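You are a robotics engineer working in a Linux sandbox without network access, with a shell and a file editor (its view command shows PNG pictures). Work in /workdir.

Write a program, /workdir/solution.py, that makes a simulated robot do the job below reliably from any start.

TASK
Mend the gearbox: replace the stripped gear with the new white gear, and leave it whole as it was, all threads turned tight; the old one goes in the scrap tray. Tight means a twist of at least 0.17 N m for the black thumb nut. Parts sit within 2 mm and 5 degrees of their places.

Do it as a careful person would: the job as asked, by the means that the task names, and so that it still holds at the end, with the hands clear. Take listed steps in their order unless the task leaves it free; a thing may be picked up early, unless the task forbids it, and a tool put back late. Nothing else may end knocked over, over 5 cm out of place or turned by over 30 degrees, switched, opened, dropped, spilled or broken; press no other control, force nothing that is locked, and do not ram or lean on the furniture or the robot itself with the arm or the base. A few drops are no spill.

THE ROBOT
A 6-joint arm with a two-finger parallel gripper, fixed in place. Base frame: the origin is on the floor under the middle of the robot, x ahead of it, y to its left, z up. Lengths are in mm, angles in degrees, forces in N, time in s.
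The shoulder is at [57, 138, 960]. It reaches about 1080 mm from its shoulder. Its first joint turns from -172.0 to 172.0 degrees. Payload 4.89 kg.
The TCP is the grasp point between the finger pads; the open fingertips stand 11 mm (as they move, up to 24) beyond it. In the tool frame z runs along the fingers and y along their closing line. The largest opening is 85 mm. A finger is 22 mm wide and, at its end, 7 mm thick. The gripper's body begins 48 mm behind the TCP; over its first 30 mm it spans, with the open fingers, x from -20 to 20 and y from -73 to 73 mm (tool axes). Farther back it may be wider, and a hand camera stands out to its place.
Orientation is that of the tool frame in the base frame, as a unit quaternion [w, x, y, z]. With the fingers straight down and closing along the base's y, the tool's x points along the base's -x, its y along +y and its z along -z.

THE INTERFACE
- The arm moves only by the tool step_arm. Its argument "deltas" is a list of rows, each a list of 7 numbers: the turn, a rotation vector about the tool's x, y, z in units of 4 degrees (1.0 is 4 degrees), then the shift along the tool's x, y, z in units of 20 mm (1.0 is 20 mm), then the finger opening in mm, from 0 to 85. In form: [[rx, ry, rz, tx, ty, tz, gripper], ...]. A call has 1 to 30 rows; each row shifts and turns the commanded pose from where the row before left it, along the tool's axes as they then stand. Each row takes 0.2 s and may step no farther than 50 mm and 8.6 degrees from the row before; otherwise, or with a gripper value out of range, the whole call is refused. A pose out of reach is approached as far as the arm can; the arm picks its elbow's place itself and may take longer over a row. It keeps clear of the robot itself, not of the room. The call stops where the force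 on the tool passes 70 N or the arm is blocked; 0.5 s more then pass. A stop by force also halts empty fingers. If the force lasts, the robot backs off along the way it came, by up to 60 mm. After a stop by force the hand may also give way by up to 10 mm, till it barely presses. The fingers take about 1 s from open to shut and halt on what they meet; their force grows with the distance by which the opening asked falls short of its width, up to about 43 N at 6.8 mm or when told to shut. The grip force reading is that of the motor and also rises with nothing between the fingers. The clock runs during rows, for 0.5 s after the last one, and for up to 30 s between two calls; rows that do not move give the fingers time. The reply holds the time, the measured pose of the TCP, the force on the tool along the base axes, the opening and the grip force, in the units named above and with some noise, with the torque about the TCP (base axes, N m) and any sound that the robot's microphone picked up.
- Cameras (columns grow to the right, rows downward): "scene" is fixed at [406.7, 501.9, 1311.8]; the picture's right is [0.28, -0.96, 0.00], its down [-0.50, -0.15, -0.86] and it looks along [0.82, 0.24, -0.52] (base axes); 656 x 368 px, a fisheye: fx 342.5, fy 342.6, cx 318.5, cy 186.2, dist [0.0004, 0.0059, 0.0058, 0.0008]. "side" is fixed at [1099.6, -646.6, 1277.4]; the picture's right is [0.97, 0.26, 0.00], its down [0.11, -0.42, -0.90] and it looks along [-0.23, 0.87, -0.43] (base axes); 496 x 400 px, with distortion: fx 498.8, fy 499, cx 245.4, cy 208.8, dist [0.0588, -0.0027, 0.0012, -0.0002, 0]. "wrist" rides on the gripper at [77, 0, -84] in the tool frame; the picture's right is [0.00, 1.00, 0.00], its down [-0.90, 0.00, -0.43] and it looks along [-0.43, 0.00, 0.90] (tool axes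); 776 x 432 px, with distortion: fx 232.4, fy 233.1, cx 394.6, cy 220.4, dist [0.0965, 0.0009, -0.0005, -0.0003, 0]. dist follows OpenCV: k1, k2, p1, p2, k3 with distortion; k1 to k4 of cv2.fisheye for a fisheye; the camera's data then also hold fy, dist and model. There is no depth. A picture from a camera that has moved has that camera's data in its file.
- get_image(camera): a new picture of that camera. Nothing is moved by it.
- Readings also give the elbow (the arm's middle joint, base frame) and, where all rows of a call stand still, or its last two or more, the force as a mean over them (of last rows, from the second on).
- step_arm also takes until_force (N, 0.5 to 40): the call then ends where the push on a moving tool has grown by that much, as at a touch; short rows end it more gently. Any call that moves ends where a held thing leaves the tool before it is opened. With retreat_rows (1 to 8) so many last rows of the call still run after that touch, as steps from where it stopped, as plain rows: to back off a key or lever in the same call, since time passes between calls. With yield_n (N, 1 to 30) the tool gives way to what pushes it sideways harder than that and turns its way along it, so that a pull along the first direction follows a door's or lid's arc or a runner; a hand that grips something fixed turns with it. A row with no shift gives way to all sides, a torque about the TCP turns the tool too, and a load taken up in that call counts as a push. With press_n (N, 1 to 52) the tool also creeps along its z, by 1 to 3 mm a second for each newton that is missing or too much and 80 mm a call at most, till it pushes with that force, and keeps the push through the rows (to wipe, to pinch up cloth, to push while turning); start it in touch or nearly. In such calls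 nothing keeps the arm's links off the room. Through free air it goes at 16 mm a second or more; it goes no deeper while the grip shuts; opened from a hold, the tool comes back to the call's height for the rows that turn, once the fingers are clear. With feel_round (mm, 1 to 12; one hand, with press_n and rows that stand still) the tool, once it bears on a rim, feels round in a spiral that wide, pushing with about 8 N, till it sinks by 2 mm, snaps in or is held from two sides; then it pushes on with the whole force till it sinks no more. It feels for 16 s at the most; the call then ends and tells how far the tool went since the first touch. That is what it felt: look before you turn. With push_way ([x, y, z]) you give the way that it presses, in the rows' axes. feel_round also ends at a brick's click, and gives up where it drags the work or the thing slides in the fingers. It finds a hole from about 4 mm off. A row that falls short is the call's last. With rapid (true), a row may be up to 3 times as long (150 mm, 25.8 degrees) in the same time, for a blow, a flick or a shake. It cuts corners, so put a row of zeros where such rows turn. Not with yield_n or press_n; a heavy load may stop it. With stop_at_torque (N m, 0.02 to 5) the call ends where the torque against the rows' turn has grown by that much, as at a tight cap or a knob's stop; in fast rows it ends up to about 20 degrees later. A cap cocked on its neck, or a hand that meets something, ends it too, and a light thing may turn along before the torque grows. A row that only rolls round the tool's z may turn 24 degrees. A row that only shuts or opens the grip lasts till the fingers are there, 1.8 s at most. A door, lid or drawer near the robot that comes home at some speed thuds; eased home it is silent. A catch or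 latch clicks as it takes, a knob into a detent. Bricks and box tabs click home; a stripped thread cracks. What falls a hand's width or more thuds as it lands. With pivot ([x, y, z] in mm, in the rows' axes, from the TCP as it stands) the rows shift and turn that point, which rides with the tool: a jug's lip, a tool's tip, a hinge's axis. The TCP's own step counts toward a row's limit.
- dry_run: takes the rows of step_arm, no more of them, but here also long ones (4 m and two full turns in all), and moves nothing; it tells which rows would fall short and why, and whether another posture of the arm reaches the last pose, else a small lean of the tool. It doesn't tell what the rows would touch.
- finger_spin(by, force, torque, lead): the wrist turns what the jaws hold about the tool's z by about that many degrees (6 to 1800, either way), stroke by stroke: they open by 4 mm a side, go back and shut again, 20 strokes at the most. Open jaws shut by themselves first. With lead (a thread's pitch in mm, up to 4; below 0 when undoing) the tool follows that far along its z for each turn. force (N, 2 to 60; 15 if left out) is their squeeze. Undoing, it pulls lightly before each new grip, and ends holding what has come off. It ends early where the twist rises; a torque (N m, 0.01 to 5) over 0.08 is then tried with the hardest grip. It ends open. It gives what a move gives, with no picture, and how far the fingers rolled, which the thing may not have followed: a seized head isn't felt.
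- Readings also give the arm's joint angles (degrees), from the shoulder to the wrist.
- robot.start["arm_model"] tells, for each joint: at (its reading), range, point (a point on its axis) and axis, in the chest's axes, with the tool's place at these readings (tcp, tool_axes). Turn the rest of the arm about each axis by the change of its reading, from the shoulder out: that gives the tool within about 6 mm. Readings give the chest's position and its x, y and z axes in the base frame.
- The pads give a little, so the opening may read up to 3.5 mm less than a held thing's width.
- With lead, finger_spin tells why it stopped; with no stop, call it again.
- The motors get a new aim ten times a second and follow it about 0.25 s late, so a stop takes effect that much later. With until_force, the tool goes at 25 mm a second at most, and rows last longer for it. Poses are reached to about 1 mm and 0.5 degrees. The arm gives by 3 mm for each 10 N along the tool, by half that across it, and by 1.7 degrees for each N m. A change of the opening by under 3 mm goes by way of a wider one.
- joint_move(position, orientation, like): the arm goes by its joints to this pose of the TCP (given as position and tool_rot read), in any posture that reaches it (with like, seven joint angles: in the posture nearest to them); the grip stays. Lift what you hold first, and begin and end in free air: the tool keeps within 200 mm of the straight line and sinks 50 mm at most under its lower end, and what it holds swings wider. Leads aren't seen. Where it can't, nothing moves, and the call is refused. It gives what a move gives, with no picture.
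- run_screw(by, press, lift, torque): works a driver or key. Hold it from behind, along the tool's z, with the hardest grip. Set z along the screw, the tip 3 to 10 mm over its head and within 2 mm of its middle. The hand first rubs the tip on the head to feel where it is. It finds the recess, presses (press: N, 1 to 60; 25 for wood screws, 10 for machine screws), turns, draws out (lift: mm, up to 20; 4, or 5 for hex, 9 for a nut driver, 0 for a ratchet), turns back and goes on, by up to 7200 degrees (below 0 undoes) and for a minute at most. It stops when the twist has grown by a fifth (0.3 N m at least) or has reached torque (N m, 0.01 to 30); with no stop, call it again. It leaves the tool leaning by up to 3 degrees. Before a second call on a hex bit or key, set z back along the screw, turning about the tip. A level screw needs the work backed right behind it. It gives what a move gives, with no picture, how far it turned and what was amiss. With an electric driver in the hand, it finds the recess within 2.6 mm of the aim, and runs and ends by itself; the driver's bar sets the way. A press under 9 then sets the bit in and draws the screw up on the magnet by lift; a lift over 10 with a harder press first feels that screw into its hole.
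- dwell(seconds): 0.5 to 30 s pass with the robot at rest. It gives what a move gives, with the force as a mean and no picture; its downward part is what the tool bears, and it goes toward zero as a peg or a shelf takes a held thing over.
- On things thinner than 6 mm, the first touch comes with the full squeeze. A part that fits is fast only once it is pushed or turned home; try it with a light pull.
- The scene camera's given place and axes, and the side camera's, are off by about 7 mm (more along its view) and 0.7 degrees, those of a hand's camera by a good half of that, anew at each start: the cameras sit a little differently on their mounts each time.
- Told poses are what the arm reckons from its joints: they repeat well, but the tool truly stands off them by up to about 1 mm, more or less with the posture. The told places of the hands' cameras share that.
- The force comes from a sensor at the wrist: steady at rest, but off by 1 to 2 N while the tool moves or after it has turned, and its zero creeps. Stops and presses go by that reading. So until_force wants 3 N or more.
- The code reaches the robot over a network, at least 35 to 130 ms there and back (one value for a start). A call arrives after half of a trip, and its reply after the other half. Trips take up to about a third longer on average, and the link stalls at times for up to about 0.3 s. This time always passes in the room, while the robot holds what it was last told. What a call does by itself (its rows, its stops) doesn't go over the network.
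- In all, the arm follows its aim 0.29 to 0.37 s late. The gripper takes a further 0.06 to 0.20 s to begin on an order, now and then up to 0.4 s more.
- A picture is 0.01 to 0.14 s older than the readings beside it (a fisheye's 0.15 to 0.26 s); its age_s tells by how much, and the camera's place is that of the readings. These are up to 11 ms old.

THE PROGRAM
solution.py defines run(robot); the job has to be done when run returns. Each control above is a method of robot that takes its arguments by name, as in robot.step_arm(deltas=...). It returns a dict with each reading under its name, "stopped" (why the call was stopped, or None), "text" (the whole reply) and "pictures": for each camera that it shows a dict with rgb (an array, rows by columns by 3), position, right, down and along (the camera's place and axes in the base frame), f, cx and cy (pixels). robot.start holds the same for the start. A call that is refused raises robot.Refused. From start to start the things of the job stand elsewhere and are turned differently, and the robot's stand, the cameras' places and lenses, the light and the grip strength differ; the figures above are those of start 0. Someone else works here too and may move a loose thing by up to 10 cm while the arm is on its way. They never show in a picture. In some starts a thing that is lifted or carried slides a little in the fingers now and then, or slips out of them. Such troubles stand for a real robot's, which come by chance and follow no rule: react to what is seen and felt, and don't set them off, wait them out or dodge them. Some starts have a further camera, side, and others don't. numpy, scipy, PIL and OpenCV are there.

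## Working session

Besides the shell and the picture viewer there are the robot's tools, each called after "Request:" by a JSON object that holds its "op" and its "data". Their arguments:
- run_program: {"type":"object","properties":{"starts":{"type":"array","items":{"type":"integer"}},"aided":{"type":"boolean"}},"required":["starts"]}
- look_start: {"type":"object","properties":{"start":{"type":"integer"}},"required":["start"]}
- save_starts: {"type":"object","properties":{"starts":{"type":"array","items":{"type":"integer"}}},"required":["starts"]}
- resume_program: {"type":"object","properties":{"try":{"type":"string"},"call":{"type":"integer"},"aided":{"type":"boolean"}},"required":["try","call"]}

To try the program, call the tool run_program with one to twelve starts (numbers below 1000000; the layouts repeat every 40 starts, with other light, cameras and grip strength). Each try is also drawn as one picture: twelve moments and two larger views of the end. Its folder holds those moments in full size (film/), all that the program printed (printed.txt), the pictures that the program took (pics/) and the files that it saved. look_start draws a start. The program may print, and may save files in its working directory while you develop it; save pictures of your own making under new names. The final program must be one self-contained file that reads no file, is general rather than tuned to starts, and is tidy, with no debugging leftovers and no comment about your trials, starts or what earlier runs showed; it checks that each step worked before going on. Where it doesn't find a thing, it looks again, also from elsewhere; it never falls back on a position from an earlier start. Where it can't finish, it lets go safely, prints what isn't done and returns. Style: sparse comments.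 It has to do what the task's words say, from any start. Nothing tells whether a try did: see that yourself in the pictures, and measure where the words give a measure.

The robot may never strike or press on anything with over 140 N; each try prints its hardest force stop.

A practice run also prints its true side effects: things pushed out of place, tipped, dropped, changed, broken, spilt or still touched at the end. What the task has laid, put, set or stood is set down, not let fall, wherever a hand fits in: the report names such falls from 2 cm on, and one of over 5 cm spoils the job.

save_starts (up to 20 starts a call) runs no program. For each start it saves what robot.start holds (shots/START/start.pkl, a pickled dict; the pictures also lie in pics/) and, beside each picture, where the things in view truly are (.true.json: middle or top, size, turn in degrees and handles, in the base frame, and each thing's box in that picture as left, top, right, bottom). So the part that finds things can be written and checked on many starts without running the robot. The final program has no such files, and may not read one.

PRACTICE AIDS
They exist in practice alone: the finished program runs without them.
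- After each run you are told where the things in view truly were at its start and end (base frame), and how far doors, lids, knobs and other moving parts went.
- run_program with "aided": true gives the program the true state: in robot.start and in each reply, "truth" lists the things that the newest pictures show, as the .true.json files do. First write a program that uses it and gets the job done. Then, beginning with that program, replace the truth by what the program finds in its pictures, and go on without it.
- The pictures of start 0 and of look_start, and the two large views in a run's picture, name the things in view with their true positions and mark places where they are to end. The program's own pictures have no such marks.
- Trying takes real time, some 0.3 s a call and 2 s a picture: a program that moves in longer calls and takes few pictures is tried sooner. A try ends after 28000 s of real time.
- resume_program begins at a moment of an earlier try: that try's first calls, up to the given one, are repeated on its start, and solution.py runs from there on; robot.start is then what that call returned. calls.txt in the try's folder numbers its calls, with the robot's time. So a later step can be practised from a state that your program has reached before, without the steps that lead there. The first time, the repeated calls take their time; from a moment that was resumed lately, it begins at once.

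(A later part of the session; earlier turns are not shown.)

```bash
cd /workdir && cat src/p3_job.py
```

```text
# The desk

class Desk:
    """A map of where the bare desk was seen, and where something tall may stand."""

    CELL = 4.0
    RADIUS = 1100.0

    def __init__(self):
        size = 2 * round(self.RADIUS / self.CELL) + 1
        self.bare = np.zeros((size, size), np.uint8)
        self.low = np.zeros((size, size), np.uint8)

    def cells(self, points):
        index = (np.asarray(points)[..., :2] - ARM_AXIS + self.RADIUS) / self.CELL
        return np.clip(np.rint(index), 0, len(self.bare) - 1).astype(np.int32)

    def value(self, grid, points):
        cells = self.cells(points)
        return grid[cells[..., 1], cells[..., 0]]

    def add(self, view):
        middle = self.cells(view.hand) * self.CELL + ARM_AXIS - self.RADIUS
        points = lattice(at(middle, DESK), 400, self.CELL)
        colours, shown = view.colours(points), view.shows(points)
        hue, saturation, brightness = hsv(colours)
        orange = shown & (hue > 12) & (hue < 34) & (saturation > 0.42)
        if not orange.any():
            return
        orange &= brightness > 0.72 * np.median(brightness[orange])
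        # Overexposed desk counts where it runs on from the orange without an edge.
        pale = shown & (abs(hue - 38) < 13) & (saturation > 0.14) & (brightness > 0.85)
        slope = cv2.morphologyEx(cv2.blur(colours, (3, 3)), cv2.MORPH_GRADIENT, np.ones((3, 3)))
        smooth = slope.max(2) < 14
        count, patches = cv2.connectedComponents(np.uint8((orange | pale) & smooth), connectivity=4)
        orange |= pale & smooth & (np.bincount(patches[orange], minlength=count) > 200)[patches]
        trays = shown & ((hue < 12) | (abs(hue - 212) < 10)) & (saturation > 0.35)
        cells = self.cells(points)
        for grid, seen in ((self.bare, orange), (self.low, orange | trays)):
            grid[cells[..., 1], cells[..., 0]] |= cv2.morphologyEx(
                np.uint8(seen), cv2.MORPH_OPEN, np.ones((4, 4)))

    def paint(self, grid, pose, half, value):
        corners = [(a * half[0], b * half[1], 0) for a, b in ((1, 1), (1, -1), (-1, -1), (-1, 1))]
        cv2.fillConvexPoly(grid, self.cells(to_world(pose, corners)), value)

    def room(self, grid):
        return cv2.distanceTransform(grid, cv2.DIST_L2, 5) * self.CELL

    def is_open(self, point):
        return self.value(self.low, lattice(point, 72, 8)).mean() > 0.15


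# The job

class Part:
    """`seat` is its foot in the gearbox; `grip` is how far over its foot the hand holds it."""

    def __init__(self, name, shape, seat, height, half, width, grip, colour=None):
        self.name, self.shape, self.colour = name, shape, colour
        self.seat = np.array([seat[0], 0.0, seat[1]])
        self.height, self.half, self.width, self.grip = height, half, width, grip
        self.seated = True
        self.proud = 0.0
        self.phase = 0.0
        self.pose = None
        self.in_hand = np.zeros(3)
        self.twist = 0.0


def gear(name, colour, change, shaft, grip):
    height = 29.0 - 8 * shaft
    return Part(name, gear_shape(height, change), (SHAFTS[shaft], 66 - height),
                height, (26, 26), 14, grip, colour)


def best(scored):
    return max(scored, key=lambda item: item[0], default=(0, None))[1]


class Job:
    def __init__(self, robot):
        self.robot, self.arm, self.desk = robot, Arm(robot), Desk()
        picture = robot.start["pictures"]["wrist"]
        self.rig = ((picture["position"] - self.arm.place) @ self.arm.axes,
                    self.arm.axes.T @ camera_axes(picture))
        self.mount = np.zeros(8)
        self.frame = self.tray = self.held = None
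        self.attempt = 0
        self.nuts = [Part(f"{which} thumb nut", NUT, (u, 70), 12.6, (12, 12), 24, 27)
                     for which, u in zip(("left", "right"), STUDS)]
        self.cover = Part("cover", COVER, (0, 67), 3, (96, 13), 26, 26.5)
        self.green = gear("green gear", "green", RED, 2, 31.5)
        self.blue = gear("blue gear", "blue", RED, 1, 39.5)
        self.old = gear("stripped gear", "tan", RED - GREEN, 0, 42)
        self.white = gear("white gear", "grey", -GREEN, 0, 42)
        self.white.seated = False
        self.parts = self.nuts + [self.cover, self.green, self.blue, self.old, self.white]

    def steps(self):
        out = self.nuts + [self.cover, self.green, self.blue]
        return ([("find the gearbox, the scrap tray and the white gear", self.prepare, ())]
                + [(f"take off the {p.name}", self.transfer, (p, self.park)) for p in out]
                + [("scrap the stripped gear", self.transfer, (self.old, self.scrap))]
                + [(f"fit the {p.name}", self.transfer, (p, self.fit_part))
                   for p in [self.white] + out[::-1]]
                + [("check the finished work", self.inspect, ())])

    # Choosing where to stand

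    def tall_room(self):
        low = self.desk.low.copy()
        for part in self.parts:
            if part.pose is not None and not part.seated:
                self.desk.paint(low, part.pose, np.add(part.half, 12), 1)
        self.desk.paint(low, self.tray, (64, 64), 1)
        low = cv2.morphologyEx(low, cv2.MORPH_CLOSE, np.ones((7, 7)))
        self.desk.paint(low, self.frame, (108, 40), 0)
        return self.desk.room(low)

    def crowding(self, room, places, heading):
        """How close the hand and its camera come to tall things at these places."""
        spots = (((0, 48), 35, 1.0), ((0, -48), 35, 1.0), ((-85, 0), 50, 0.4))
        return sum(weight * np.maximum(need - self.desk.value(
            room, places + turn(heading) @ (*spot, 0)), 0) for spot, need, weight in spots)

    def strain(self, place, heading):
        """How far the wrist must roll, and how far past the arm's limits the pose lies."""
        wrist = self.arm.wrist_for(place, heading)
        return (abs(wrist - self.arm.wrist) / 40 + 10 * max(abs(wrist) - 160, 0)
                + 10 * max(apart(place, ARM_AXIS) - UPRIGHT_REACH + 20, 0))

    def best_heading(self, point, headings, penalty=0.0):
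        room = self.tall_room()
        costs = [self.crowding(room, point[:3], h) + self.strain(point, h) for h in headings]
        return headings[np.argmin(np.add(costs, penalty))]

    def work_heading(self):
        yaw = self.frame[3]
        return yaw if abs(self.arm.wrist_for(self.frame, yaw)) < 150 else yaw + 180

    def pick_heading(self, part):
        pose = part.pose
        if part is self.cover:
            return self.best_heading(pose, pose[3] + np.array([0.0, 180.0]), [0, 30])
        # A gear is taken so that its pinion's teeth end up where they were.
        penalty = abs(wrap(HEADINGS, 36)) if part in (self.white, self.blue) else 0
        return self.best_heading(pose, pose[3] + HEADINGS, penalty)

    def floor_room(self, part):
        """How much free floor lies round each spot of the bare desk and of the mat."""
        rooms = []
        for grid in (self.desk.bare.copy(), self.desk.low & ~self.desk.bare):
            for other in self.parts:
                if not other.seated and other is not part:
                    self.desk.paint(grid, other.pose, np.add(other.half, 10), 0)
            self.desk.paint(grid, self.frame, (116, 48), 0)
            self.desk.paint(grid, self.tray, (58, 58), 0)
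            rooms.append(self.desk.room(grid))
        return np.maximum(*rooms)

    def parking_place(self, part, leaning):
        floor, tall = self.floor_room(part), self.tall_room()
        seat = to_world(self.frame, part.seat)
        places = lattice(at(seat, DESK), 540, 6).reshape(-1, 3)
        places = places[abs(apart(places, ARM_AXIS) - 660) < 210]
        on_mat = self.desk.value(self.desk.bare, places) == 0
        places[on_mat, 2] += TRAY_FLOOR
        cost = apart(places, seat) + 2 * np.maximum(apart(places, ARM_AXIS) - 800, 0)
        cost += 250 * on_mat * (part is not self.white)
        length, width = part.half
        needs = [((u, 0, 0), width + 18) for u in np.linspace(width - length, length - width, 9)]
        needs += [((0, v, 0), 24) for v in (-part.width, part.width)]
        options = []
        for angle in (0,) if leaning else range(-90, 90, 15):
            heading = self.arm.heading if leaning else self.work_heading() + angle
            spare = np.min([self.desk.value(floor, places + turn(heading) @ spot) - need
                            for spot, need in needs], axis=0)
            if spare.max() >= -10 and abs(self.arm.wrist_for(seat, heading)) < 130:
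                merit = (np.minimum(3 * np.minimum(spare, 15), 100 * spare) - cost - abs(angle) / 4
                         - 6 * self.crowding(tall, places, heading) - 1e4 * (spare < -10))
                options.append((merit.max(), np.r_[places[merit.argmax()], heading]))
        return best(options)

    # Looking

    def look(self):
        arm = self.arm
        picture = self.robot.get_image(camera="wrist")["pictures"]["wrist"]
        return View(picture, arm.place, arm.opening, self.rig, self.mount)

    def look_from(self, place, heading):
        self.arm.go(within_reach(place), heading)
        return self.look()

    def look_down(self, point, offset):
        """A close view of the point, with the hand on the side where the gearbox is."""
        places = at(point, TRAVEL) + offset * direction(HEADINGS)
        costs = [self.strain(*stop) + apart(stop[0], self.frame) / 8
                 for stop in zip(places, HEADINGS)]
        return self.look_from(places[np.argmin(costs)], HEADINGS[np.argmin(costs)])

    def survey(self, stops):
        for angle, radius in stops:
            view = self.look_from(at(ARM_AXIS, SURVEY_HEIGHT) + radius * direction(angle), angle)
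            self.hide_held(view)
            self.desk.add(view)
            yield view

    def frame_shape(self):
        if all(nut.seated for nut in self.nuts):
            return GEARBOX
        if self.cover.seated:
            return COVERED_FRAME
        return GEARED_FRAME if self.old.seated or self.white.seated else FRAME

    def spot_frame(self, view, centre, radius):
        shape = self.frame_shape()
        for rough, pose in scan(view, shape, at(centre, DESK), radius, 2):
            if rough > 0.3:
                pose, score = fit_loosely(view, shape, pose, 12)
                if score > 0.6 and view.shows(pose[None, :3])[0]:
                    yield score, np.r_[pose[:2], DESK, pose[3]]
                    return

    def spot_tray(self, view, centre, radius):
        for rough, pose in scan(view, TRAY, at(centre, DESK), radius):
            pose, score = fit([view], TRAY, pose)
            if rough + score > 1.1 and colour_name(view, pose[:3] + 4 * UP, 38) == "red":
                yield rough + score, pose

    def spot_part(self, part, view, centre, radius):
        for rough, pose in scan(view, part.shape, at(centre, DESK + 2), radius, 6):
            if part.colour:
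                pose, score = find_teeth(view, pose)
                if score > 0.5 and colour_name(view, pose[:3] + 6 * UP, 18) == part.colour:
                    yield score, pose
            elif rough > 0.45:
                pose, score = fit([view], part.shape, pose)
                if (score > (0.65 if part is self.cover else 0.8)
                        and colour_name(view, pose[:3] + part.height * UP, 7) == "grey"):
                    yield score, pose

    def leads(self, spot, near):
        """Where a thing may be: where it was, then what shows from higher up, then farther off."""
        def likely(view, centre):
            found = [(apart(pose, near) / 400 - score, pose)
                     for score, pose in spot(view, centre, 280) if self.desk.is_open(pose)]
            return [pose for _, pose in sorted(found, key=lambda item: item[0])[:2]]

        yield near
        for step in ((0, 0), (-70, 0), (0, -70)):
            view = self.look_from(at(near[:2] + step, SURVEY_HEIGHT), bearing(near))
            self.hide_held(view)
            yield from likely(view, near)
        for view in self.survey(NEAR_SURVEY + WIDE_SURVEY):
            yield from likely(view, view.hand)

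    def search(self, name, spot, near, offset=CAMERA_OFFSET):
        """Follow the leads until a close view has the thing in its middle."""
        for point in self.leads(spot, near):
            for _ in range(3):
                view = self.look_down(point, offset)
                self.hide_held(view)
                pose = best((score - apart(pose, point) / 200, pose)
                            for score, pose in spot(view, point, 120))
                if pose is None:
                    break
                if apart(pose, point) < 15:
                    return view, pose
                point = pose
        raise Stuck(f"the {name} is nowhere in sight")

    def find_frame(self):
        self.frame = self.search("gearbox", self.spot_frame, self.frame, 40)[1]

    def find_tray(self):
        view, self.tray = self.search("scrap tray", self.spot_tray, self.tray)
        return view

    def prepare(self):
        spotters = (self.spot_frame, self.spot_tray, partial(self.spot_part, self.white))
        found, views = [[], [], []], []
        for stops in (NEAR_SURVEY, WIDE_SURVEY):
            for view in self.survey(stops):
                views.append(view)
                for hits, spot in zip(found, spotters):
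                    hits += spot(view, view.hand, 300)
            if all(found):
                break
        else:
            raise Stuck("they aren't all in sight")
        self.frame, self.tray, self.white.pose = map(best, found)
        self.arm.open_space = self.frame
        self.calibrate()
        self.desk = Desk()
        for view in views:
            view.set_mount(self.mount)
            self.desk.add(view)

    def calibrate(self):
        """Measure the gearbox and the camera's mount from views all round."""
        for _ in range(3):
            self.find_frame()
            stops = [(to_world(self.frame, (u, 0, z)), self.frame[3] + angle) for u, z, angle in
                     ((-85, 120, 0), (85, 120, 0), (0, 115, 90), (0, 190, 90),
                      (85, 120, 180), (-85, 120, 180), (0, 115, 270))]
            stops.sort(key=lambda stop: self.arm.wrist_for(self.frame, stop[1]))
            views = [self.look_from(*stop) for stop in stops]
            mount, pose, score = fit_mount(views, GEARBOX, self.frame)
            if score > 0.6:
                self.mount, self.frame = mount, pose
                return
        raise Stuck("the views of the gearbox don't agree")

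    def track_frame(self, side=90.0):
        """Measure the gearbox from its label's side, where a picture shows it whole."""
        for _ in range(3):
            heading = self.frame[3] + side
            view = self.look_from(at(self.frame, TRAVEL) + 38 * direction(heading), heading)
            self.hide_held(view)
            pose, score = fit([view], self.frame_shape(), self.frame, (9, 9, 0.3, 9))
            if score > 0.6 and apart(pose, self.frame) < 4:
< truncated lines 326-350 >
...       part.seated = False
        for side in (90.0, 50.0):
            pose = best(self.spot_seated(part, self.track_frame(side)))
            if pose is not None:
                proud = pose[2] - DESK - part.seat[2]
                part.seated, part.proud = True, proud * (proud > (3.5 if part.colour else 1.8))
                if not part.proud:
                    return True
        return False

    def is_scrapped(self):
        for _ in range(2):
            pose = best(self.spot_part(self.old, self.find_tray(), self.tray, 40))
            if pose is not None and abs(to_body(self.tray, pose[:3])[:2]).max() < 30:
                return True
        return False

    def hide_held(self, view):
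        if self.held:
            (u, v), pose = np.add(self.held.half, 2), self.held_pose(self.held)
            pose[3] = self.arm.heading
            view.mask(to_world(pose, [(a * u, b * v, z) for a in (-1, 1) for b in (-1, 1)
                                      for z in (0, 14)]))

    def held_pose(self, part):
        arm = self.arm
        return np.r_[arm.place + arm.axes @ part.in_hand, arm.heading + part.twist]

    def measure_held(self, part, view, pose):
        """Where the part is between the fingers; `pose`, centred in them, if that doesn't show."""
        across = self.arm.axes[:, 1]
        pose = pose - np.r_[across, 0] * ((pose[:3] - self.arm.place) @ across)
        if part is self.cover:
            fits = [fit([view], COVER, pose + (0, 0, z, 0), (3, 3, 0, 2), (5, 3, 1.5, 1.5))
                    for z in (0, -3, 3, -6, 6)]
        else:
            fits = [find_bore(view, pose, part.height, self.arm.heading)]
        return best([(0.6, pose)] + [(score - 0.1 * (abs(found[2] - pose[2]) > 1), found)
                                     for found, score in fits])

    # Taking

    def close_on(self, part):
        self.arm.grip(0)
        if not part.width - 4.5 < self.arm.opening < part.width + 2:
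            raise Lost
        self.held = part

    def note_grip(self, part, pose):
        arm = self.arm
        part.pose = pose
        part.in_hand = (pose[:3] - arm.place) @ arm.axes
        part.twist = pose[3] - arm.heading

    def grasp(self, part, place, axes):
        arm = self.arm
        arm.settle(place, axes, lever=part.half[0])
        if arm.lower(place[2], 3) and arm.place[2] > place[2] + 2.5:
            raise Lost
        self.close_on(part)

    def take_out(self, part):
        arm = self.arm
        arm.jaws = part.width + 14.0
        for _ in range(3):
            self.track_frame()
            heading = self.work_heading()
            part.pose = pose = self.seat_pose(part, part.proud)
            if self.frame_stands(self.look_from(at(pose, TRAVEL - 14), heading)):
                break
        if part in self.nuts:
            arm.roll(-ROLL_LIMIT - arm.wrist)
            heading = heading_of(arm.aim_axes)
        if arm.lower(pose[2] + part.grip + 18):
            raise Lost
        self.grasp(part, pose[:3] + part.grip * UP, hand_axes(heading))
        self.note_grip(part, pose)
        if part in self.nuts:
            self.unscrew(part)
        snagged = arm.send(arm.rows((78 - part.seat[2]) * UP, stride=4), until_force=8)
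        if snagged or arm.force[2] < -5:
            arm.lower(pose[2] + part.grip, 2, 15)
            raise Lost
        part.seated = False
        arm.level(TRAVEL)

    def regrip_nut(self, nut, wrist, place):
        """Open, roll back and shut again; give the force and twist read with open jaws."""
        arm = self.arm
        self.held = None
        arm.grip(nut.width + 9)
        unloaded = arm.force[2], arm.torque
        arm.send(arm.rows(spin=(0, 0, wrist - arm.wrist), swing=23.9) + arm.rows(place - arm.aim))
        self.close_on(nut)
        return unloaded

    def on_thread(self, unloaded):
        """A light pull tells whether the nut is held by its stud."""
        rises = (0, 0.8, 0.8, 0.8, 0.8, 1, 1.5, 2.5)
        return any(unloaded - self.arm.feel(rise)[0] > 2.1 for rise in rises)

    def unscrew(self, nut):
        arm = self.arm
        home, risen = arm.aim - nut.proud * UP, nut.proud
        for _ in range(12):
            unloaded, _ = self.regrip_nut(nut, ROLL_LIMIT, home + risen * UP)
            risen = min(risen + THREAD_PITCH * ROLL_LIMIT / 180, 6.0)
            arm.roll(-ROLL_LIMIT - arm.wrist, home[2] + risen + 0.5 - arm.aim[2])
            if (risen > 4 or self.attempt) and not self.on_thread(unloaded):
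                return
        raise Stuck("the nut doesn't come off")

    def pick_up(self, part):
        arm = self.arm
        arm.jaws = part.width + 16.0
        view, pose = self.search(part.name, partial(self.spot_part, part), part.pose,
                                 40 if part is self.cover else CAMERA_OFFSET)
        if part in (self.white, self.blue):
            pose[3] = pinion_yaw(view, pose)
        part.pose = pose
        excess = apart(pose, ARM_AXIS) - UPRIGHT_REACH
        lean = min(4 + excess / 4, 35) if excess > 0 and part is not self.cover else 0.0
        heading = bearing(pose) if lean else self.pick_heading(part)
        axes = hand_axes(heading, lean)
        offset = (part.grip - 20 + lean / 10) * UP - 20 * axes[:, 2]
        arm.go(within_reach(at(pose[:3] + offset, TRAVEL - 14), lean), heading, lean)
        if arm.lower(pose[2] + offset[2] + 16):
            raise Lost
        arm.settle(pose[:3] + offset, axes, lever=0)
        pose, score = fit([view, self.look()], part.shape, pose, (9, 9, 9, 3), (4, 2.5, 1.5, 1.5))
        floor = DESK + TRAY_FLOOR * (pose[2] > DESK + TRAY_FLOOR / 2)
        if score < 0.5:
            raise Lost
        pose[2] += np.clip((floor - pose[2]) / 2, -1, 1)
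        self.grasp(part, pose[:3] + offset, axes)
        self.note_grip(part, self.measure_held(part, self.look(), pose))
        arm.level(TRAVEL)
        if lean:
            raise Askew

    # Putting

    def let_go(self, part):
        arm = self.arm
        self.held = None
        arm.grip(min(max(part.width + 14, arm.opening + 4), 85))
        arm.level(max(TRAVEL, arm.aim[2]))

    def set_down(self, part, floor, slack):
        """Lower the part and let go, unless it meets something over `slack` above the floor."""
        arm = self.arm
        z = floor + arm.place[2] - self.held_pose(part)[2]
        touched = arm.lower(z + 8, force=6) or arm.lower(z - 12, 1.2, 4)
        if not touched or arm.place[2] > z + slack:
            arm.level(TRAVEL)
            return False
        part.pose = self.held_pose(part)
        self.let_go(part)
        return True

    def park(self, part):
        arm = self.arm
        lean = lean_of(arm.aim_axes)
        lean *= lean > 3
        if self.parking_place(part, lean > 0) is None:
            list(self.survey(WIDE_SURVEY))
        for slack in (5, 15, 25, 25):
            place = self.parking_place(part, lean > 0)
            if place is None:
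                break
            arm.go(at(place, TRAVEL), place[3], lean)
            if self.set_down(part, place[2], slack):
                return True
            for grid in (self.desk.bare, self.desk.low):
                self.desk.paint(grid, place, (8, 8), 0)
        raise Stuck("there's no free place on the desk")

    def scrap(self, part):
        for slack in (8, 8, 25):
            self.find_tray()
            inward = np.clip(apart(self.tray, ARM_AXIS) - UPRIGHT_REACH, 0, 18)
            place = at(self.tray, TRAVEL) - inward * direction(bearing(self.tray))
            lean = max(apart(place, ARM_AXIS) - UPRIGHT_REACH - 1, 0) / 4
            self.arm.go(place, bearing(place) if lean else self.best_heading(place, HEADINGS), lean)
            if self.set_down(part, DESK + TRAY_FLOOR, slack):
                return self.is_scrapped()
        raise Askew

    def bring_over(self, part):
        """Carry the part over its seat and see that it hasn't slid in the fingers."""
        period = 15 if part.colour else 360
        for _ in range(3):
            self.track_frame()
            heading, seat = self.work_heading(), self.seat_pose(part)
            if part not in self.nuts:
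                heading += wrap(seat[3] - part.twist - heading, period)
            view = self.look_from(at(seat, TRAVEL), heading)
            expected = self.held_pose(part)
            expected[:2] -= part.height * self.arm.axes[:2, 2]
            slide = (self.measure_held(part, view, expected) - expected)[:3]
            if np.linalg.norm(slide) < 1:
                part.in_hand += slide @ self.arm.axes / 2
            elif self.attempt < 3:
                raise Askew
            if self.frame_stands(view):
                break
        return heading

    def fit_part(self, part):
        """Try the seat, then ever wider round it, until the part goes on."""
        arm = self.arm
        heading = self.bring_over(part)
        seat = to_world(self.frame, part.seat)
        over_tips = DESK + (70.5 if part.colour else 76) + part.in_hand[2] + 3
        if part in self.nuts:
            force_drag, torque_drag = self.wind_back()
            heading = heading_of(arm.aim_axes)
        arm.lower(over_tips)
        nudges = [np.zeros(3)] + [r * direction(heading + a) for r, angles in (
            (0.9, (0, 180, 90, 270)), (1.7, (0, 180, 45, 135, 225, 315))) for a in angles]
        for nudge in nudges[:5] if part in self.nuts else nudges:
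            arm.settle(seat + nudge, hand_axes(heading), part.in_hand, part.half[0])
            if part in self.nuts:
                part.seated = self.start_nut(part, seat, force_drag)
            elif not arm.lower(over_tips - 8, 1, 4):
                part.seated = self.push_home(part, seat, heading)
                break
            if part.seated:
                self.tighten(part, seat, torque_drag)
                break
            arm.level(over_tips)
            if part in self.nuts:
                arm.roll(-ROLL_LIMIT - arm.wrist)
        if not part.seated:
            arm.level(TRAVEL, 6)
            raise Askew
        part.pose = self.seat_pose(part)
        self.let_go(part)
        return self.is_home(part)

    def push_home(self, part, seat, heading):
        """Slide the part down; turn a gear by little steps until its teeth go in."""
        arm = self.arm
        z = seat[2] + part.in_hand[2]
        if arm.aim[2] > z + 14:
            arm.lower(z + 10, 3, 6)
        for angle in (0, 2.5, -2.5, 5, -5, 7.5, 1.2, -1.2, 3.7, -3.7, 6.2, -6.2):
            if angle:
                axes = hand_axes(heading + (angle if part.colour else angle / 12))
                arm.send(arm.rows(2 * UP) + arm.rows(spin=rotation_between(arm.aim_axes, axes)))
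            arm.lower(z - 4, 1.2, 5)
            if arm.place[2] < z + 2:
                break
        else:
            return False
        follower = {self.white: self.blue, self.blue: self.green}.get(part)
        if follower:
            follower.phase = -wrap(arm.heading + part.twist - self.frame[3], 36) * 10 / 24
        return True

    def wind_back(self):
        """Roll to the start of a stroke; give what a stroke in free air adds to force and twist."""
        arm = self.arm
        readings = []
        for wrist in (ROLL_LIMIT, -ROLL_LIMIT):
            arm.roll(wrist - arm.wrist)
            readings.append(arm.feel())
        return readings[0] - readings[1]

    def start_nut(self, nut, seat, drag):
        arm = self.arm
        arm.lower(seat[2] + nut.in_hand[2] + 1, 0.7, 3)
        arm.level(arm.aim[2] - 1.2)
        arm.roll(ROLL_LIMIT - arm.wrist, -0.7)
        return self.on_thread(drag)

    def tighten(self, nut, seat, drag):
        """Run the nut down in quick strokes until it bears on the cover."""
        arm = self.arm
        home, third = seat + nut.grip * UP, 2 * ROLL_LIMIT / 3
        for stroke in range(10):
            place = home + max(4 - 0.75 * stroke, 0) * UP
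            self.regrip_nut(nut, -ROLL_LIMIT, place)
            bears = any(arm.roll(third, -THREAD_PITCH * third / 360,
                                 stop_at_torque=0.09 + max(drag / 3, 0)) for _ in range(3))
            if bears and self.twist_tight(nut, place, drag):
                return
        raise Stuck("the nut doesn't get tight")

    def twist_tight(self, nut, place, drag):
        """Turn by little steps until the steady twist is well over the one asked for."""
        arm = self.arm
        wrist = arm.wrist
        _, unloaded = self.regrip_nut(nut, min(wrist, 80), place)
        twists = []
        for _ in range(20):
            _, torque = arm.feel(roll=4)
            twists.append(torque - unloaded - drag * (arm.wrist - wrist) / (2 * ROLL_LIMIT))
            if twists[-1] > TIGHT + 0.11 or sum(twist > TIGHT + 0.04 for twist in twists) > 3:
                return True
        return False

    # The whole

    def transfer(self, part, put):
        """Take the part from wherever it is and put it; begin again if that goes wrong."""
        for attempt in range(8):
            self.attempt = attempt
            try:
                try:
                    self.take_out(part) if part.seated else self.pick_up(part)
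                    if put(part):
                        return
                except Askew:
                    self.park(part)
            except Lost:
                if self.held:
                    part.pose = self.held_pose(part)
                self.let_go(part)
                if apart(part.pose, self.seat_pose(part)) < 40:
                    self.is_home(part)
        raise Stuck(f"the {part.name} keeps going astray")

    def inspect(self):
        self.arm.jaws = 85.0
        if not self.is_scrapped():
            self.transfer(self.old, self.scrap)
        if not all(self.is_home(part) for part in self.nuts):
            raise Stuck("the cover isn't screwed down")

    def withdraw(self):
        """Set down what is still held, if need be where it came from, and lift the hand clear."""
        arm, part = self.arm, self.held
        with suppress(Stuck, Lost):
            if self.held and not part.seated:
                self.park(part)
        with suppress(Stuck, Lost):
            if self.held and not part.seated:
                arm.go(at(part.pose, TRAVEL), part.pose[3] - part.twist, lean_of(arm.aim_axes))
                arm.lower(DESK + 24, force=5)
        if part or arm.jaws == 0:
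            self.let_go(part or self.cover)
        arm.level(max(arm.aim[2], TRAVEL + 30))


def run(robot):
    job = Job(robot)
    steps = job.steps()
    try:
        while steps:
            _, action, arguments = steps[0]
            action(*arguments)
            steps.pop(0)
    except (Stuck, robot.Refused) as trouble:
        print(f"Stopped: {trouble}. Not done: " + "; ".join(step[0] for step in steps))
    try:
        job.withdraw()
    except (Stuck, robot.Refused) as trouble:
        print(f"The hand couldn't be lifted clear: {trouble}.")
```

```bash
cd /workdir && sed -n 322,354p src/p3_job.py && cat src/hook.py && cat ed.py
```

```text
            view = self.look_from(at(self.frame, TRAVEL) + 38 * direction(heading), heading)
            self.hide_held(view)
            pose, score = fit([view], self.frame_shape(), self.frame, (9, 9, 0.3, 9))
            if score > 0.6 and apart(pose, self.frame) < 4:
                self.frame = np.r_[pose[:2], DESK, pose[3]]
                return view
            self.find_frame()
        raise Stuck("the gearbox can't be measured")

    def frame_stands(self, view):
        self.hide_held(view)
        match = Match(view, self.frame_shape(), self.frame, 2.5)
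        return match.shown < 25 or match.close > 0.4 * match.shown

    def seat_pose(self, part, proud=0.0):
        return np.r_[to_world(self.frame, part.seat + proud * UP), self.frame[3] + part.phase]

    def spot_seated(self, part, view):
        for proud in (0.0, 3.5, 7.0):
            pose, teeth = self.seat_pose(part, proud), 0.5
            if part.colour:
                pose, teeth = find_teeth(view, pose, 0.0)
            pose, score = fit([view], part.shape, pose, (0.1, 0.1, 3, 0.2), (2.5, 1.5, 1.5))
            if score + teeth > 1.1:
                yield score + teeth, pose

    def is_home(self, part):
        """Look whether the part is on its shaft or studs, and all the way down."""
        part.seated = False
        for side in (90.0, 50.0):
            pose = best(self.spot_seated(part, self.track_frame(side)))
            if pose is not None:
                proud = pose[2] - DESK - part.seat[2]


# ---- dev hook
import pickle as _pk, os as _os, sys as _sys, traceback as _tb
_run = run
_S = dict(n=0, t=0, pic=0, truth={})
_log = open('log.txt', 'w', buffering=1)
np.set_printoptions(suppress=True, precision=2, linewidth=200)
def _f(x):
    if isinstance(x, Part): return x.name
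    if isinstance(x, View): return 'v%s' % getattr(x, 'n', '?')
    if isinstance(x, (tuple, list)): return '(' + ' '.join(map(_f, x)) + ')'
    if isinstance(x, (float, np.floating)): return '%.2f' % x
    if isinstance(x, Shape): return 'S%d' % len(x.fine)
    if callable(x): return getattr(x, '__name__', 'f')
    return str(x)
def L(*a): print('%d %.0f' % (_S['n'], _S['t']), *map(_f, a), file=_log)
class _Robot:
    def __init__(s, r): s.r = r; s.start = r.start; s.Refused = r.Refused
    def __getattr__(s, k):
        def call(**kw):
            rep = getattr(s.r, k)(**kw); _S['n'] += 1
            if k == 'get_image':
                _S['rep'] = rep
                for t in rep.get('truth', []):
                    nm = t['name']
                    if 'foot_top_z' in t and any(w in nm for w in ('gear', 'nut', 'tray')):
                        v = (*t['centre'][:2], t['foot_top_z'][0], t['yaw'], t.get('tilt'))
                        if v not in _S['truth'].setdefault(nm, [])[-2 if 'nut' in nm else -1:]: _S['truth'][nm].append(v); L('   TRUE', nm, str(v))
            else:
                _S['t'] = rep['time_s']
                L('      .', _sys._getframe(2).f_code.co_name, len(kw.get('deltas', ())), rep['position'], 'q6', rep['joint angles'][-1], 'F', str(rep.get('mean force', rep['contact_force'])), 'T', str(rep['ft_torque']), 'o', rep['opening'], rep['grasp_force'], (rep['stopped'] or '')[11:60], 'REACH' if 'out of reach' in rep['text'] else '', *[x for x in rep['text'].split('\n') if 'sound' in x or 'heard' in x])
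            return rep
        return call
def _trace(owner, name):
    f = owner[name] if isinstance(owner, dict) else getattr(owner, name)
    def g(*a, **k):
        b = [x for x in a if not isinstance(x, (Job, Arm))]
        if name in _OUTER: L('>', name, *b)
        try: r = f(*a, **k)
        except Exception as e:
            if not getattr(e, 'told', 0):
                e.told = 1; w = '%s %s@%s:%d %s' % (type(e).__name__, e, name, _tb.extract_tb(e.__traceback__)[1].lineno, _f(b[:1])); L('!!', w); print(_S['n'], w)
            raise
        if r is not None and not (name == 'fit' and r[1] < 0.5 and 'spot' in _sys._getframe(1).f_code.co_name + _sys._getframe(1).f_code.co_name.replace('fit_mount', 'spot')): L('  =', name, *b[:3], '->', r)
        return r
    g.__name__ = name
    owner.__setitem__(name, g) if isinstance(owner, dict) else setattr(owner, name, g)
_QUIET = ('__init__', 'steps', 'look', 'tall_room', 'crowding', 'best_heading', 'look_from', 'look_down', 'survey', 'frame_shape', 'work_heading', 'held_pose', 'pick_heading', 'seat_pose', 'leads', 'strain', 'regrip_nut', 'find_tray')
_OUTER = ('transfer', 'take_out', 'pick_up', 'park', 'scrap', 'fit_part', 'search', 'inspect', 'push_home', 'tighten', 'unscrew')
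for _n, _v in list(vars(Job).items()):
    if callable(_v) and _n not in _QUIET and not _n.startswith('spot'): _trace(Job, _n)
for _n in ('fit', 'fit_mount', 'pinion_yaw'): _trace(globals(), _n)
_look = Job.look
def _look2(s):
    v = _look(s); v.n = _S['n']; r = _S['rep']; p = dict(r['pictures']['wrist']); p['rgb'] = cv2.imencode('.png', p['rgb'])[1]
    _pk.dump((p, s.arm.place, s.arm.opening, s.rig, s.mount, r.get('truth', [])), open('v%d.pkl' % v.n, 'wb')); return v
Job.look = _look2
_steps = Job.steps
def _steps2(s):
    st = _steps(s)
    def wrapped(k, f):
        def g(*a):
            d = {n: v for n, v in vars(s).items() if isinstance(v, np.ndarray)}
            _pk.dump((d, vars(s.desk), [{n: v for n, v in vars(p).items() if not isinstance(v, (Shape, View))} for p in s.parts]), open('state%d.pkl' % k, 'wb')); L('STEP', k); return f(*a)
        return g
    st = [(n, wrapped(k, f), a) for k, (n, f, a) in enumerate(st)]
    if _RESUME:
        d, desk, parts = _pk.load(open('/workdir/runs/%s/state%d.pkl' % _RESUME[:2], 'rb')); vars(s).update(d); vars(s.desk).update(desk)
        for p, q in zip(s.parts, parts): vars(p).update({k: q[k] for k in ('seat', 'seated', 'pose', 'phase', 'proud') if k in q})
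        s.arm.open_space = s.frame; s.arm.jaws = min(85.0, float(s.arm.opening)); st = st[_RESUME[1]:_RESUME[2]]
    return st[:_UPTO]
Job.steps = _steps2
def run(robot):
    cv2.setNumThreads(1)
    _run(_Robot(robot)); print('end', _S['n'], _S['t'])
import re
def rep(f,*pairs):
    f='/workdir/src/'+f; s=open(f).read()
    for a,b in zip(pairs[::2],pairs[1::2]):
        assert s.count(a)==1,(s.count(a),a); s=s.replace(a,b)
    open(f,'w').write(s)
def func(f,name,new):
    """replace def name (any indent) with new text (may hold several defs; '' deletes)"""
    f='/workdir/src/'+f; s=open(f).read()
    m=list(re.finditer(r'^( *)def %s\('%name,s,re.M)); assert len(m)==1,(name,len(m)); m=m[0]; ind=len(m[1])
    e=re.search(r'\n+(?= {0,%d}\S)'%ind,s[m.end():]); end=m.end()+e.start() if e else len(s.rstrip('\n'))
    if not new: end=m.end()+e.end()
    open(f,'w').write(s[:m.start()]+new.strip('\n')+s[end:])
V,A,J='p1_vision.py','p2_arm.py','p3_job.py'
```

```bash
cd /workdir && cat src/p1_vision.py
```

```text
"""Mend the gearbox: swap its stripped gear for the new white one.

Lengths are in mm and angles in degrees. A pose is (x, y, z of the foot, yaw).
"""
from contextlib import suppress
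from functools import partial

import cv2
import numpy as np
from scipy.spatial.transform import Rotation

DESK = 750.0
TRAY_FLOOR = 4.0
ARM_AXIS = np.array([60.0, 0.0])
UPRIGHT_REACH = 902.0
TRAVEL = DESK + 136
SURVEY_HEIGHT = DESK + 297
NEAR_SURVEY = ((58, 760), (46, 810), (35, 690), (22, 790))  # bearing, distance
WIDE_SURVEY = ((10, 700), (28, 600), (34, 820), (52, 600), (66, 800), (75, 680))
HEADINGS = np.arange(0.0, 360.0, 15.0)
CAMERA_OFFSET = 77.0
ROLL_LIMIT = 168.0
THREAD_PITCH = 0.8
TIGHT = 0.17

RED, GREEN, BLUE = np.eye(3)
LIGHT = np.full(3, 0.5)
ANY = np.zeros(3)
UP = np.array([0.0, 0.0, 1.0])


# Geometry

def wrap(angle, period=360.0):
    return (angle + period / 2) % period - period / 2


def direction(angle):
    a = np.radians(angle)
    return np.stack([np.cos(a), np.sin(a), 0 * a], -1)


def turn(angle):
    return np.array([direction(angle), direction(angle + 90.0), UP]).T


def at(point, z):
    return np.array([point[0], point[1], z], float)


def to_world(pose, points):
    return np.asarray(points, float) @ turn(pose[3]).T + pose[:3]


def to_body(pose, points):
    return (np.asarray(points, float) - pose[:3]) @ turn(pose[3])


def apart(a, b):
    return np.linalg.norm(np.asarray(a)[..., :2] - np.asarray(b)[..., :2], axis=-1)


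def bearing(point, origin=ARM_AXIS):
    return np.degrees(np.arctan2(point[1] - origin[1], point[0] - origin[0]))


def lattice(centre, radius, cell):
    steps = np.arange(-round(radius / cell), round(radius / cell) + 1) * float(cell)
    x, y = np.meshgrid(steps, steps)
    return np.stack([x, y, 0 * x], -1) + np.asarray(centre, float)[:3]


def small_turn(degrees):
    return cv2.Rodrigues(np.radians(degrees))[0]


# Shapes. An edge is a row of: place, outward normal, colour change outward, wall height.

def edges(points, normals, change, wall):
    return np.c_[points, normals, np.tile([*change, wall], (len(points), 1))]


def line(start, end, count, change, wall=0.0):
    along = np.subtract(end, start)
    normal = np.cross(along, UP) / np.linalg.norm(along)
    points = start + np.outer(np.arange(1, count + 1) / (count + 1), along)
    return edges(points, np.tile(normal, (count, 1)), change, wall)


def rectangle(us, vs, z, counts, change, wall=0.0):
    corners = [(us[0], vs[0], z), (us[1], vs[0], z), (us[1], vs[1], z), (us[0], vs[1], z)]
    return np.vstack([line(corners[k], corners[(k + 1) % 4], counts[k % 2], change, wall)
                      for k in range(4)])


def circle(u, z, radius, count, change, wall=0.0):
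    normals = direction(np.arange(count) * 360.0 / count)
    return edges(normals * radius + [u, 0, z], normals, change, wall)


def flanks():
    middles = 7.5 + 15.0 * np.arange(24)
    return np.vstack([edges(23.8 * direction(middles + side * 3.3) + 6 * UP,
                            direction(middles + side * 75.0), ANY, np.inf) for side in (-1, 1)])


class Shape:
    """A few edges to search by, many edges to measure by, and boxes that may hide them."""

    def __init__(self, rough, fine, solids=(), yaws=(0.0,)):
        self.rough, self.fine = np.vstack(rough), np.vstack(fine)
        self.solids, self.yaws = list(solids), yaws

    def plus(self, other, offset):
        shift = np.r_[offset, np.zeros(7)]
        solids = self.solids + [np.add(box, offset) for box in other.solids]
        return Shape([self.rough, other.rough + shift], [self.fine, other.fine + shift],
                     solids, self.yaws)

    def hides(self, points, eye, beyond):
        way = points - eye + 1e-9
        hidden = np.zeros(len(points), bool)
        for low, high in self.solids:
            a, b = (low - eye) / way, (high - eye) / way
            enter, leave = np.minimum(a, b).max(1), np.maximum(a, b).min(1)
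            hidden |= (enter < leave) & ((enter < 1) | beyond)
        return hidden

    def seen_from(self, eye):
        rows = self.fine.copy()
        points, normals, walls = rows[:, :3], rows[:, 3:6], rows[:, 9]
        facing = ((eye - points) * normals).sum(1) / (eye[2] - points[:, 2])
        hidden = self.hides(points - normals, eye, False)
        hidden |= np.isinf(walls) & (facing > 0.03)
        points[:, 2] -= np.where(np.isfinite(walls) & (facing > 0), walls, 0)
        hidden |= self.hides(points + 1.5 * normals, eye, False)
        hidden |= self.hides(points + 0.5 * normals, eye, walls > 0)
        return rows[~hidden]


SHAFTS = (-23.15, 11.3, 45.75)
STUDS = (-85.0, 85.0)
ALL_ROUND = np.arange(0.0, 360.0, 3.0)

FRAME = Shape(
    [rectangle((-108, 108), (-40, 40), 0, (8, 4), RED),
     rectangle((-100, 100), (-33, 33), 35, (8, 4), RED),
     rectangle((-81, -35), (-31, -23), 35, (5, 1), -LIGHT)],
    [rectangle((-108, 108), (-40, 40), 4, (10, 8), RED, 4),
     rectangle((-99.8, 99.8), (-32.85, 32.85), 35.2, (30, 14), RED, np.inf),
     rectangle((-81.3, -34.9), (-30.8, -23.35), 35.6, (16, 6), -LIGHT)],
    [[(-108, -40, 0.5), (108, 40, 3.5)], [(-100, -33, 4), (100, 33, 35)],
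     [(-91, -6, 35), (-79, 6, 67)], [(79, -6, 35), (91, 6, 67)]],
    ALL_ROUND)
GEARED_FRAME = Shape([FRAME.rough], [FRAME.fine],
                     FRAME.solids + [[(u - 18, -24, z), (u + 18, 24, z + 6)]
                                     for u, z in zip(SHAFTS, (37, 45, 53))], ALL_ROUND)
COVER_MARKS = Shape(
    [rectangle((-70, -56), (-11, 11), 3, (2, 4), GREEN - RED)],
    [rectangle((-70, -56), (-11, 11), 3.3, (6, 10), GREEN - RED)]
    + [circle(u, 3, 2.85, 16, LIGHT) for u in SHAFTS],
    [[(-96, -13, 0.3), (96, 13, 2.7)], [(-47, 11, 3), (47, 13, 14)],
     [(-47, -13, 3), (47, -11, 14)]])
COVER = Shape(
    [COVER_MARKS.rough, rectangle((-96, 96), (-13, 13), 3, (10, 3), RED - BLUE)],
    [rectangle((-70, -56), (-11, 11), 3.3, (6, 10), GREEN - RED),
     rectangle((-96, 96), (-13, 13), 3, (30, 6), ANY, np.inf)]
    + [circle(u, 3, 2.75, 12, ANY) for u in SHAFTS + STUDS],
    COVER_MARKS.solids, np.arange(0.0, 360.0, 2.0))
NUT_BORE = Shape([circle(0, 12, 12.5, 12, RED)], [circle(0, 12.6, 2.55, 16, 2 * LIGHT)],
                 [[(-11, -7, 4), (11, 7, 12)], [(-7, -11, 4), (7, 11, 12)]])
NUT = Shape([NUT_BORE.rough], [NUT_BORE.fine, circle(0, 12.6, 11.6, 32, RED, np.inf)])
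TRAY = Shape([rectangle((-55, 55), (-55, 55), 15, (6, 6), 2 * GREEN - BLUE)],
             [rectangle((-55, 55), (-55, 55), 19, (12, 12), 2 * GREEN - BLUE, np.inf)],
             yaws=np.arange(0.0, 90.0, 5.0))
COVERED_FRAME = GEARED_FRAME.plus(COVER_MARKS, (0, 0, 67))
GEARBOX = COVERED_FRAME.plus(NUT_BORE, (STUDS[0], 0, 70)).plus(NUT_BORE, (STUDS[1], 0, 70))


def gear_shape(height, change):
    return Shape([circle(0, 6, 23, 24, change)], [flanks(), circle(0, height, 2.7, 24, ANY)])


# Pictures

def camera_axes(picture):
    return np.array([picture["right"], picture["down"], picture["along"]], float).T


class View:
    """A picture of the wrist camera.

    `rig` is the camera's told place and axes on the hand; `mount` corrects its turn,
    its place and the hand's tilt.
    """

    def __init__(self, picture, hand, opening, rig, mount):
        self.rgb = cv2.GaussianBlur(np.asarray(picture["rgb"], np.float32), (0, 0), 0.6)
        self.focal = np.array([picture["f"], picture.get("fy", picture["f"])])
        self.middle = np.array([picture["cx"], picture["cy"]]) - 0.4
        self.dist = np.array(picture.get("dist", np.zeros(5)), float)
        self.told_axes = camera_axes(picture)
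        self.hand, self.hand_axes = hand, self.told_axes @ rig[1].T
        self.told_eye = hand + self.hand_axes @ rig[0]
        self.set_mount(mount)
        self.open = np.zeros(self.rgb.shape[:2], np.uint8)
        self.open[4:-35, 4:-4] = 1
        tip = 24 - 13 * (opening / 85) ** 2.5
        outline = [(x * wide, opening / 2 + out, z) for x in (-1, 1) for wide, out, z in
                   ((12.5, -1, tip), (12.5, 9, tip), (14, -1, -50), (14, 18, tip - 30))]
        knuckle = [(x * 18, y, z) for x in (-1, 1) for y, z in
                   ((opening / 2, -50), (opening / 2 + 12, tip - 36), (75, -45), (75, -65))]
        for side in (-1, 1):
            for corners in (outline, knuckle):
                self.mask(hand + np.multiply(corners, [1, side, 1]) @ self.hand_axes.T)

    def set_mount(self, mount):
        tilt = small_turn([mount[6], mount[7], 0.0])
        self.eye = self.hand + tilt @ (self.told_eye + self.told_axes @ mount[3:6] - self.hand)
        self.axes = tilt @ self.told_axes @ small_turn(mount[:3])

    def mask(self, corners):
        pixels = np.clip(self.project(corners), -3000, 3000).round().astype(np.int32)
        cv2.fillConvexPoly(self.open, cv2.convexHull(pixels), 0)

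    def project(self, points):
        q = (points - self.eye) @ self.axes
        depth = np.maximum(q[..., 2], 1.0)
        x, y = np.clip(q[..., 0] / depth, -5, 5), np.clip(q[..., 1] / depth, -5, 5)
        k1, k2, p1, p2, k3 = self.dist
        r2 = x * x + y * y
        gain = 1 + r2 * (k1 + r2 * (k2 + r2 * k3))
        bent = [x * gain + 2 * p1 * x * y + p2 * (r2 + 2 * x * x),
                y * gain + p1 * (r2 + 2 * y * y) + 2 * p2 * x * y]
        return np.stack(bent, -1) * self.focal + self.middle

    def sample(self, image, pixels, how=cv2.INTER_CUBIC):
        grid = np.float32(pixels).reshape(-1, pixels.shape[-2], 2)
        values = cv2.remap(image, grid, None, how, borderMode=cv2.BORDER_REPLICATE)
        return values.reshape(pixels.shape[:-1] + image.shape[2:])

    def colours(self, points):
        return self.sample(self.rgb, self.project(points))

    def shows(self, points):
        return self.sample(self.open, self.project(points), cv2.INTER_NEAREST) > 0


def scan(view, shape, centre, radius, count=4, cell=3.0, yaws=None):
    """Search round `centre` for the shape's rough edges; give the best (score, pose) pairs."""
    rough = shape.rough
    margin = int(apart(rough, (0, 0)).max() / cell) + 3
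    size = 2 * round(radius / cell) + 1
    planes, layers = {}, {}
    for z in set(rough[:, 2]):
        points = lattice(centre[:3] + z * UP, (size // 2 + margin) * cell, cell)
        planes[z] = np.where(view.shows(points)[..., None], view.colours(points), np.nan)
    for key in {(row[2], *row[6:9]) for row in rough}:
        layers[key] = np.float32(planes[key[0]] @ key[1:] / 40)
    best = np.full((size, size), -1.0, np.float32)
    best_yaw = np.zeros((size, size), np.float32)
    for yaw in shape.yaws if yaws is None else yaws:
        total = np.zeros((size, size), np.float32)
        middles = rough[:, :3] @ turn(yaw).T / cell + margin
        normals = rough[:, 3:6] @ turn(yaw).T * 1.3
        for row, (x0, y0, _), (x1, y1, _) in zip(rough, np.rint(middles - normals).astype(int),
                                                 np.rint(middles + normals).astype(int)):
            layer = layers[(row[2], *row[6:9])]
            rise = layer[y1:y1 + size, x1:x1 + size] - layer[y0:y0 + size, x0:x0 + size]
            total += np.fmin(np.fmax(rise, -0.1), 1.0)
        best_yaw[total > best] = yaw
        best = np.maximum(best, total)
    best += 0.15 * (cv2.blur(best, (3, 3)) - best)
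    found = []
    for _ in range(count):
        i, j = np.unravel_index(best.argmax(), best.shape)
        offset = np.array([j - size // 2, i - size // 2, 0]) * cell
        found.append((best[i, j] / len(rough), np.r_[centre[:3] + offset, best_yaw[i, j]]))
        cv2.circle(best, (int(j), int(i)), 4, -1.0, -1)
    return found


class Match:
    """Where a view shows a shape's edges, sought within `reach` pixels of a given pose."""

    def __init__(self, view, shape, pose, reach):
        self.view = view
        rows = shape.seen_from(to_body(pose, view.eye))
        world = to_world(pose, rows[:, :3])
        outward = rows[:, 3:6] @ turn(pose[3]).T
        pixels = view.project(world)
        along = view.project(world + 0.1 * np.cross(UP, outward)) - pixels
        normals = np.c_[-along[:, 1], along[:, 0]]
        normals /= np.linalg.norm(normals, axis=1, keepdims=True) + 1e-12
        steps = np.arange(-reach - 1, reach + 1.01, 0.25)
        strips = view.sample(view.rgb, pixels[:, None] + steps[:, None] * normals[:, None])
        rise = strips[:, 6:] - strips[:, :-6]
        change = rows[:, None, 6:9]
        strength = np.where(change.any(2), (rise * change).sum(2), np.linalg.norm(rise, axis=2))
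        steps = steps[4:-4]
        before, here, after = strength[:, :-2], strength[:, 1:-1], strength[:, 2:]
        peaks = here * ((here >= before) & (here >= after))
        pick = np.arange(len(rows)), (peaks / (1 + (steps / reach) ** 2)).argmax(1)
        bend = np.minimum((before - 2 * here + after)[pick], -1e-6)
        offsets = steps[pick[1]] + 0.125 * (before - after)[pick] / bend
        shown = view.shows(world)
        hit = shown & (peaks[pick] > 6)
        self.shown = int(shown.sum())
        self.close = int((hit & (abs(offsets) < 0.9)).sum())
        self.points, self.normals = rows[hit, :3], normals[hit]
        self.targets = (pixels + offsets[:, None] * normals)[hit]

    def errors(self, pose):
        pixels = self.view.project(to_world(pose, self.points))
        return ((pixels - self.targets) * self.normals).sum(1)


def solve(errors, start, prior, spread, scale):
    """Robust least squares, with each unknown held near `prior` according to its `spread`."""
    values = np.array(start, float)
    hold = (0.3 / np.maximum(spread, 1e-4)) ** 2
    for _ in range(4):
        now = errors(values)
        slopes = np.array([errors(values + 1e-3 * step) - now
                           for step in np.eye(len(values))]).T / 1e-3
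        weighted = slopes.T / (1 + (now / scale) ** 2)
        values -= np.linalg.solve(weighted @ slopes + np.diag(hold),
                                  weighted @ now + hold * (values - prior))
    return values


def agreement(views, shape, pose):
    """The share of the edges in sight that are where they should be, in the worst view."""
    matches = [Match(view, shape, pose, 2.0) for view in views]
    return min(m.close / max(m.shown, min(30, len(shape.fine) / 2)) for m in matches)


def fit(views, shape, pose, spread=(9, 9, 0, 9), reaches=(6, 4, 2.5, 1.5, 1.5)):
    """Refine a pose; give it with its agreement."""
    prior = pose = np.array(pose, float)
    for reach in reaches:
        matches = [Match(view, shape, pose, reach) for view in views]
        pose = solve(lambda p: np.concatenate([m.errors(p) for m in matches]),
                     pose, prior, spread, reach / 3)
    return pose, agreement(views, shape, pose)


def fit_loosely(view, shape, pose, radius):
    """Fit from several heights, as the camera may sit well off its told place."""
    seeds = [scan(view, shape, pose[:3] + z * UP, radius, 1, 2.0, pose[3] + np.arange(-2, 3))[0][1]
             for z in (0, 6, -6, 12, -12)]
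    return max((fit([view], shape, seed, (9, 9, 9, 9), (9, 6, 4, 2.5, 1.5, 1.5)) for seed in seeds),
               key=lambda item: item[1])


def fit_mount(views, shape, pose):
    """Find the camera's mount and the shape's pose together, from views at several headings."""
    def errors(values):
        for match in matches:
            match.view.set_mount(values[4:])
        return np.concatenate([match.errors(values[:4]) for match in matches])

    prior = values = np.r_[pose, np.zeros(8)]
    spread = [20, 20, 0, 20, 0.3, 0.3, 0.3, 4, 4, 4, 0.1, 0.1]
    matches = [Match(view, shape, fit_loosely(view, shape, pose, 30)[0], 3) for view in views]
    for scale, reach in ((6, 3), (1, 2), (0.6, 1.5), (0.4, 1.5), (0.4, 1.5)):
        values = solve(errors, values, prior, spread, scale)
        errors(values)
        matches = [Match(view, shape, values[:4], reach) for view in views]
    return values[4:], values[:4], agreement(views, shape, values[:4])


def ripple(view, centres, radius, teeth):
    """How the colour goes up and down `teeth` times round each centre, and how evenly."""
    angles = np.arange(teeth * 6) * 60.0 / teeth
    points = centres[:, None] + radius * direction(angles)
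    colours = view.colours(points)
    shown = view.shows(points)
    shown &= np.roll(shown, 3, 1) & np.roll(shown, -3, 1)
    swing = colours - (np.roll(colours, 3, 1) + np.roll(colours, -3, 1)) / 2
    swing *= (shown / (np.linalg.norm(swing, axis=2) + 12))[..., None]
    wave = np.einsum("nac,a->nc", swing, np.exp(1j * np.radians(angles * teeth)))
    return wave * 2 / np.maximum(shown.sum(1), teeth * 2)[:, None]


def find_teeth(view, pose, radius=6.0):
    """Centre a gear on its ring of teeth and turn it to face a gap; give the ring's clearness."""
    centre = pose[:3] + 6 * UP
    for span, cell in ((radius, 1.0), (min(radius, 0.8), 0.2)):
        centres = lattice(centre, span, cell).reshape(-1, 3)
        waves = ripple(view, centres, 23.6, 24)
        best = np.linalg.norm(waves, axis=1).argmax()
        centre, wave = centres[best], waves[best]
    rays = direction(np.arange(0.0, 360.0, 2.5))
    shown = view.shows(centre + 19.5 * rays) & view.shows(centre + 23 * rays)
    tooth = (view.colours(centre + 19.5 * rays) - view.colours(centre + 23 * rays))[shown].sum(0)
    gap = np.degrees(np.angle(wave @ tooth)) / 24 + 7.5
    return np.r_[centre - 6 * UP, pose[3] + wrap(gap - pose[3], 15)], np.linalg.norm(wave)


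def pinion_yaw(view, pose):
    """The yaw at which a gap of the wheel lines up with a tooth of the pinion on it."""
    wave = sum(ripple(view, pose[None, :3] + 15 * UP, radius, 10).sum() for radius in (9, 10.3))
    yaws = pose[3] + 15.0 * np.arange(12)
    return yaws[abs(wrap(yaws - np.degrees(np.angle(wave)) / 10, 36)).argmin()]


def find_bore(view, pose, height, heading):
    """Centre a round part on its bore, which is sought along `heading`."""
    shifts = [(x, y, height) for x in np.arange(-6, 6.1, 0.3) for y in (-0.5, 0, 0.5)]
    centres = to_world(np.r_[pose[:3], heading], shifts)[:, None]
    rays = direction(HEADINGS)
    rise = (view.colours(centres + 3.6 * rays) - view.colours(centres + 1.7 * rays)).sum(2)
    middle = centres[(rise / (abs(rise) + 15)).sum(1).argmax(), 0]
    bore = [circle(0, height, 2.65, 24, 2 * LIGHT)]
    return fit([view], Shape(bore, bore), np.r_[middle[:2], pose[2:]], (0.5, 0.5, 0, 0), (2, 1.5))


def hsv(rgb):
    """Hue from -60 to 300, saturation and brightness."""
    rgb = np.float32(np.clip(rgb, 0, 255)) / 255
    values = cv2.cvtColor(rgb.reshape(1, -1, 3), cv2.COLOR_RGB2HSV).reshape(rgb.shape)
    return (values[..., 0] + 60) % 360 - 60, values[..., 1], values[..., 2]


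def colour_name(view, centre, radius):
    points = centre + radius * direction(np.arange(0.0, 360.0, 10.0))
    shown = view.shows(points)
    if not shown.any():
        return None
    hue, saturation, brightness = hsv(np.median(view.colours(points)[shown], axis=0))
    if saturation > 0.2 and 100 < hue < 180:
        return "green"
    if saturation > 0.42 and 200 < hue < 250 and brightness > 0.3:
        return "blue"
    if saturation > 0.14 and 30 < hue < 80:
        return "tan"
    if saturation > 0.25 and hue <= 30:
        return "red" if hue < 10 else "orange"
    return "grey"
```

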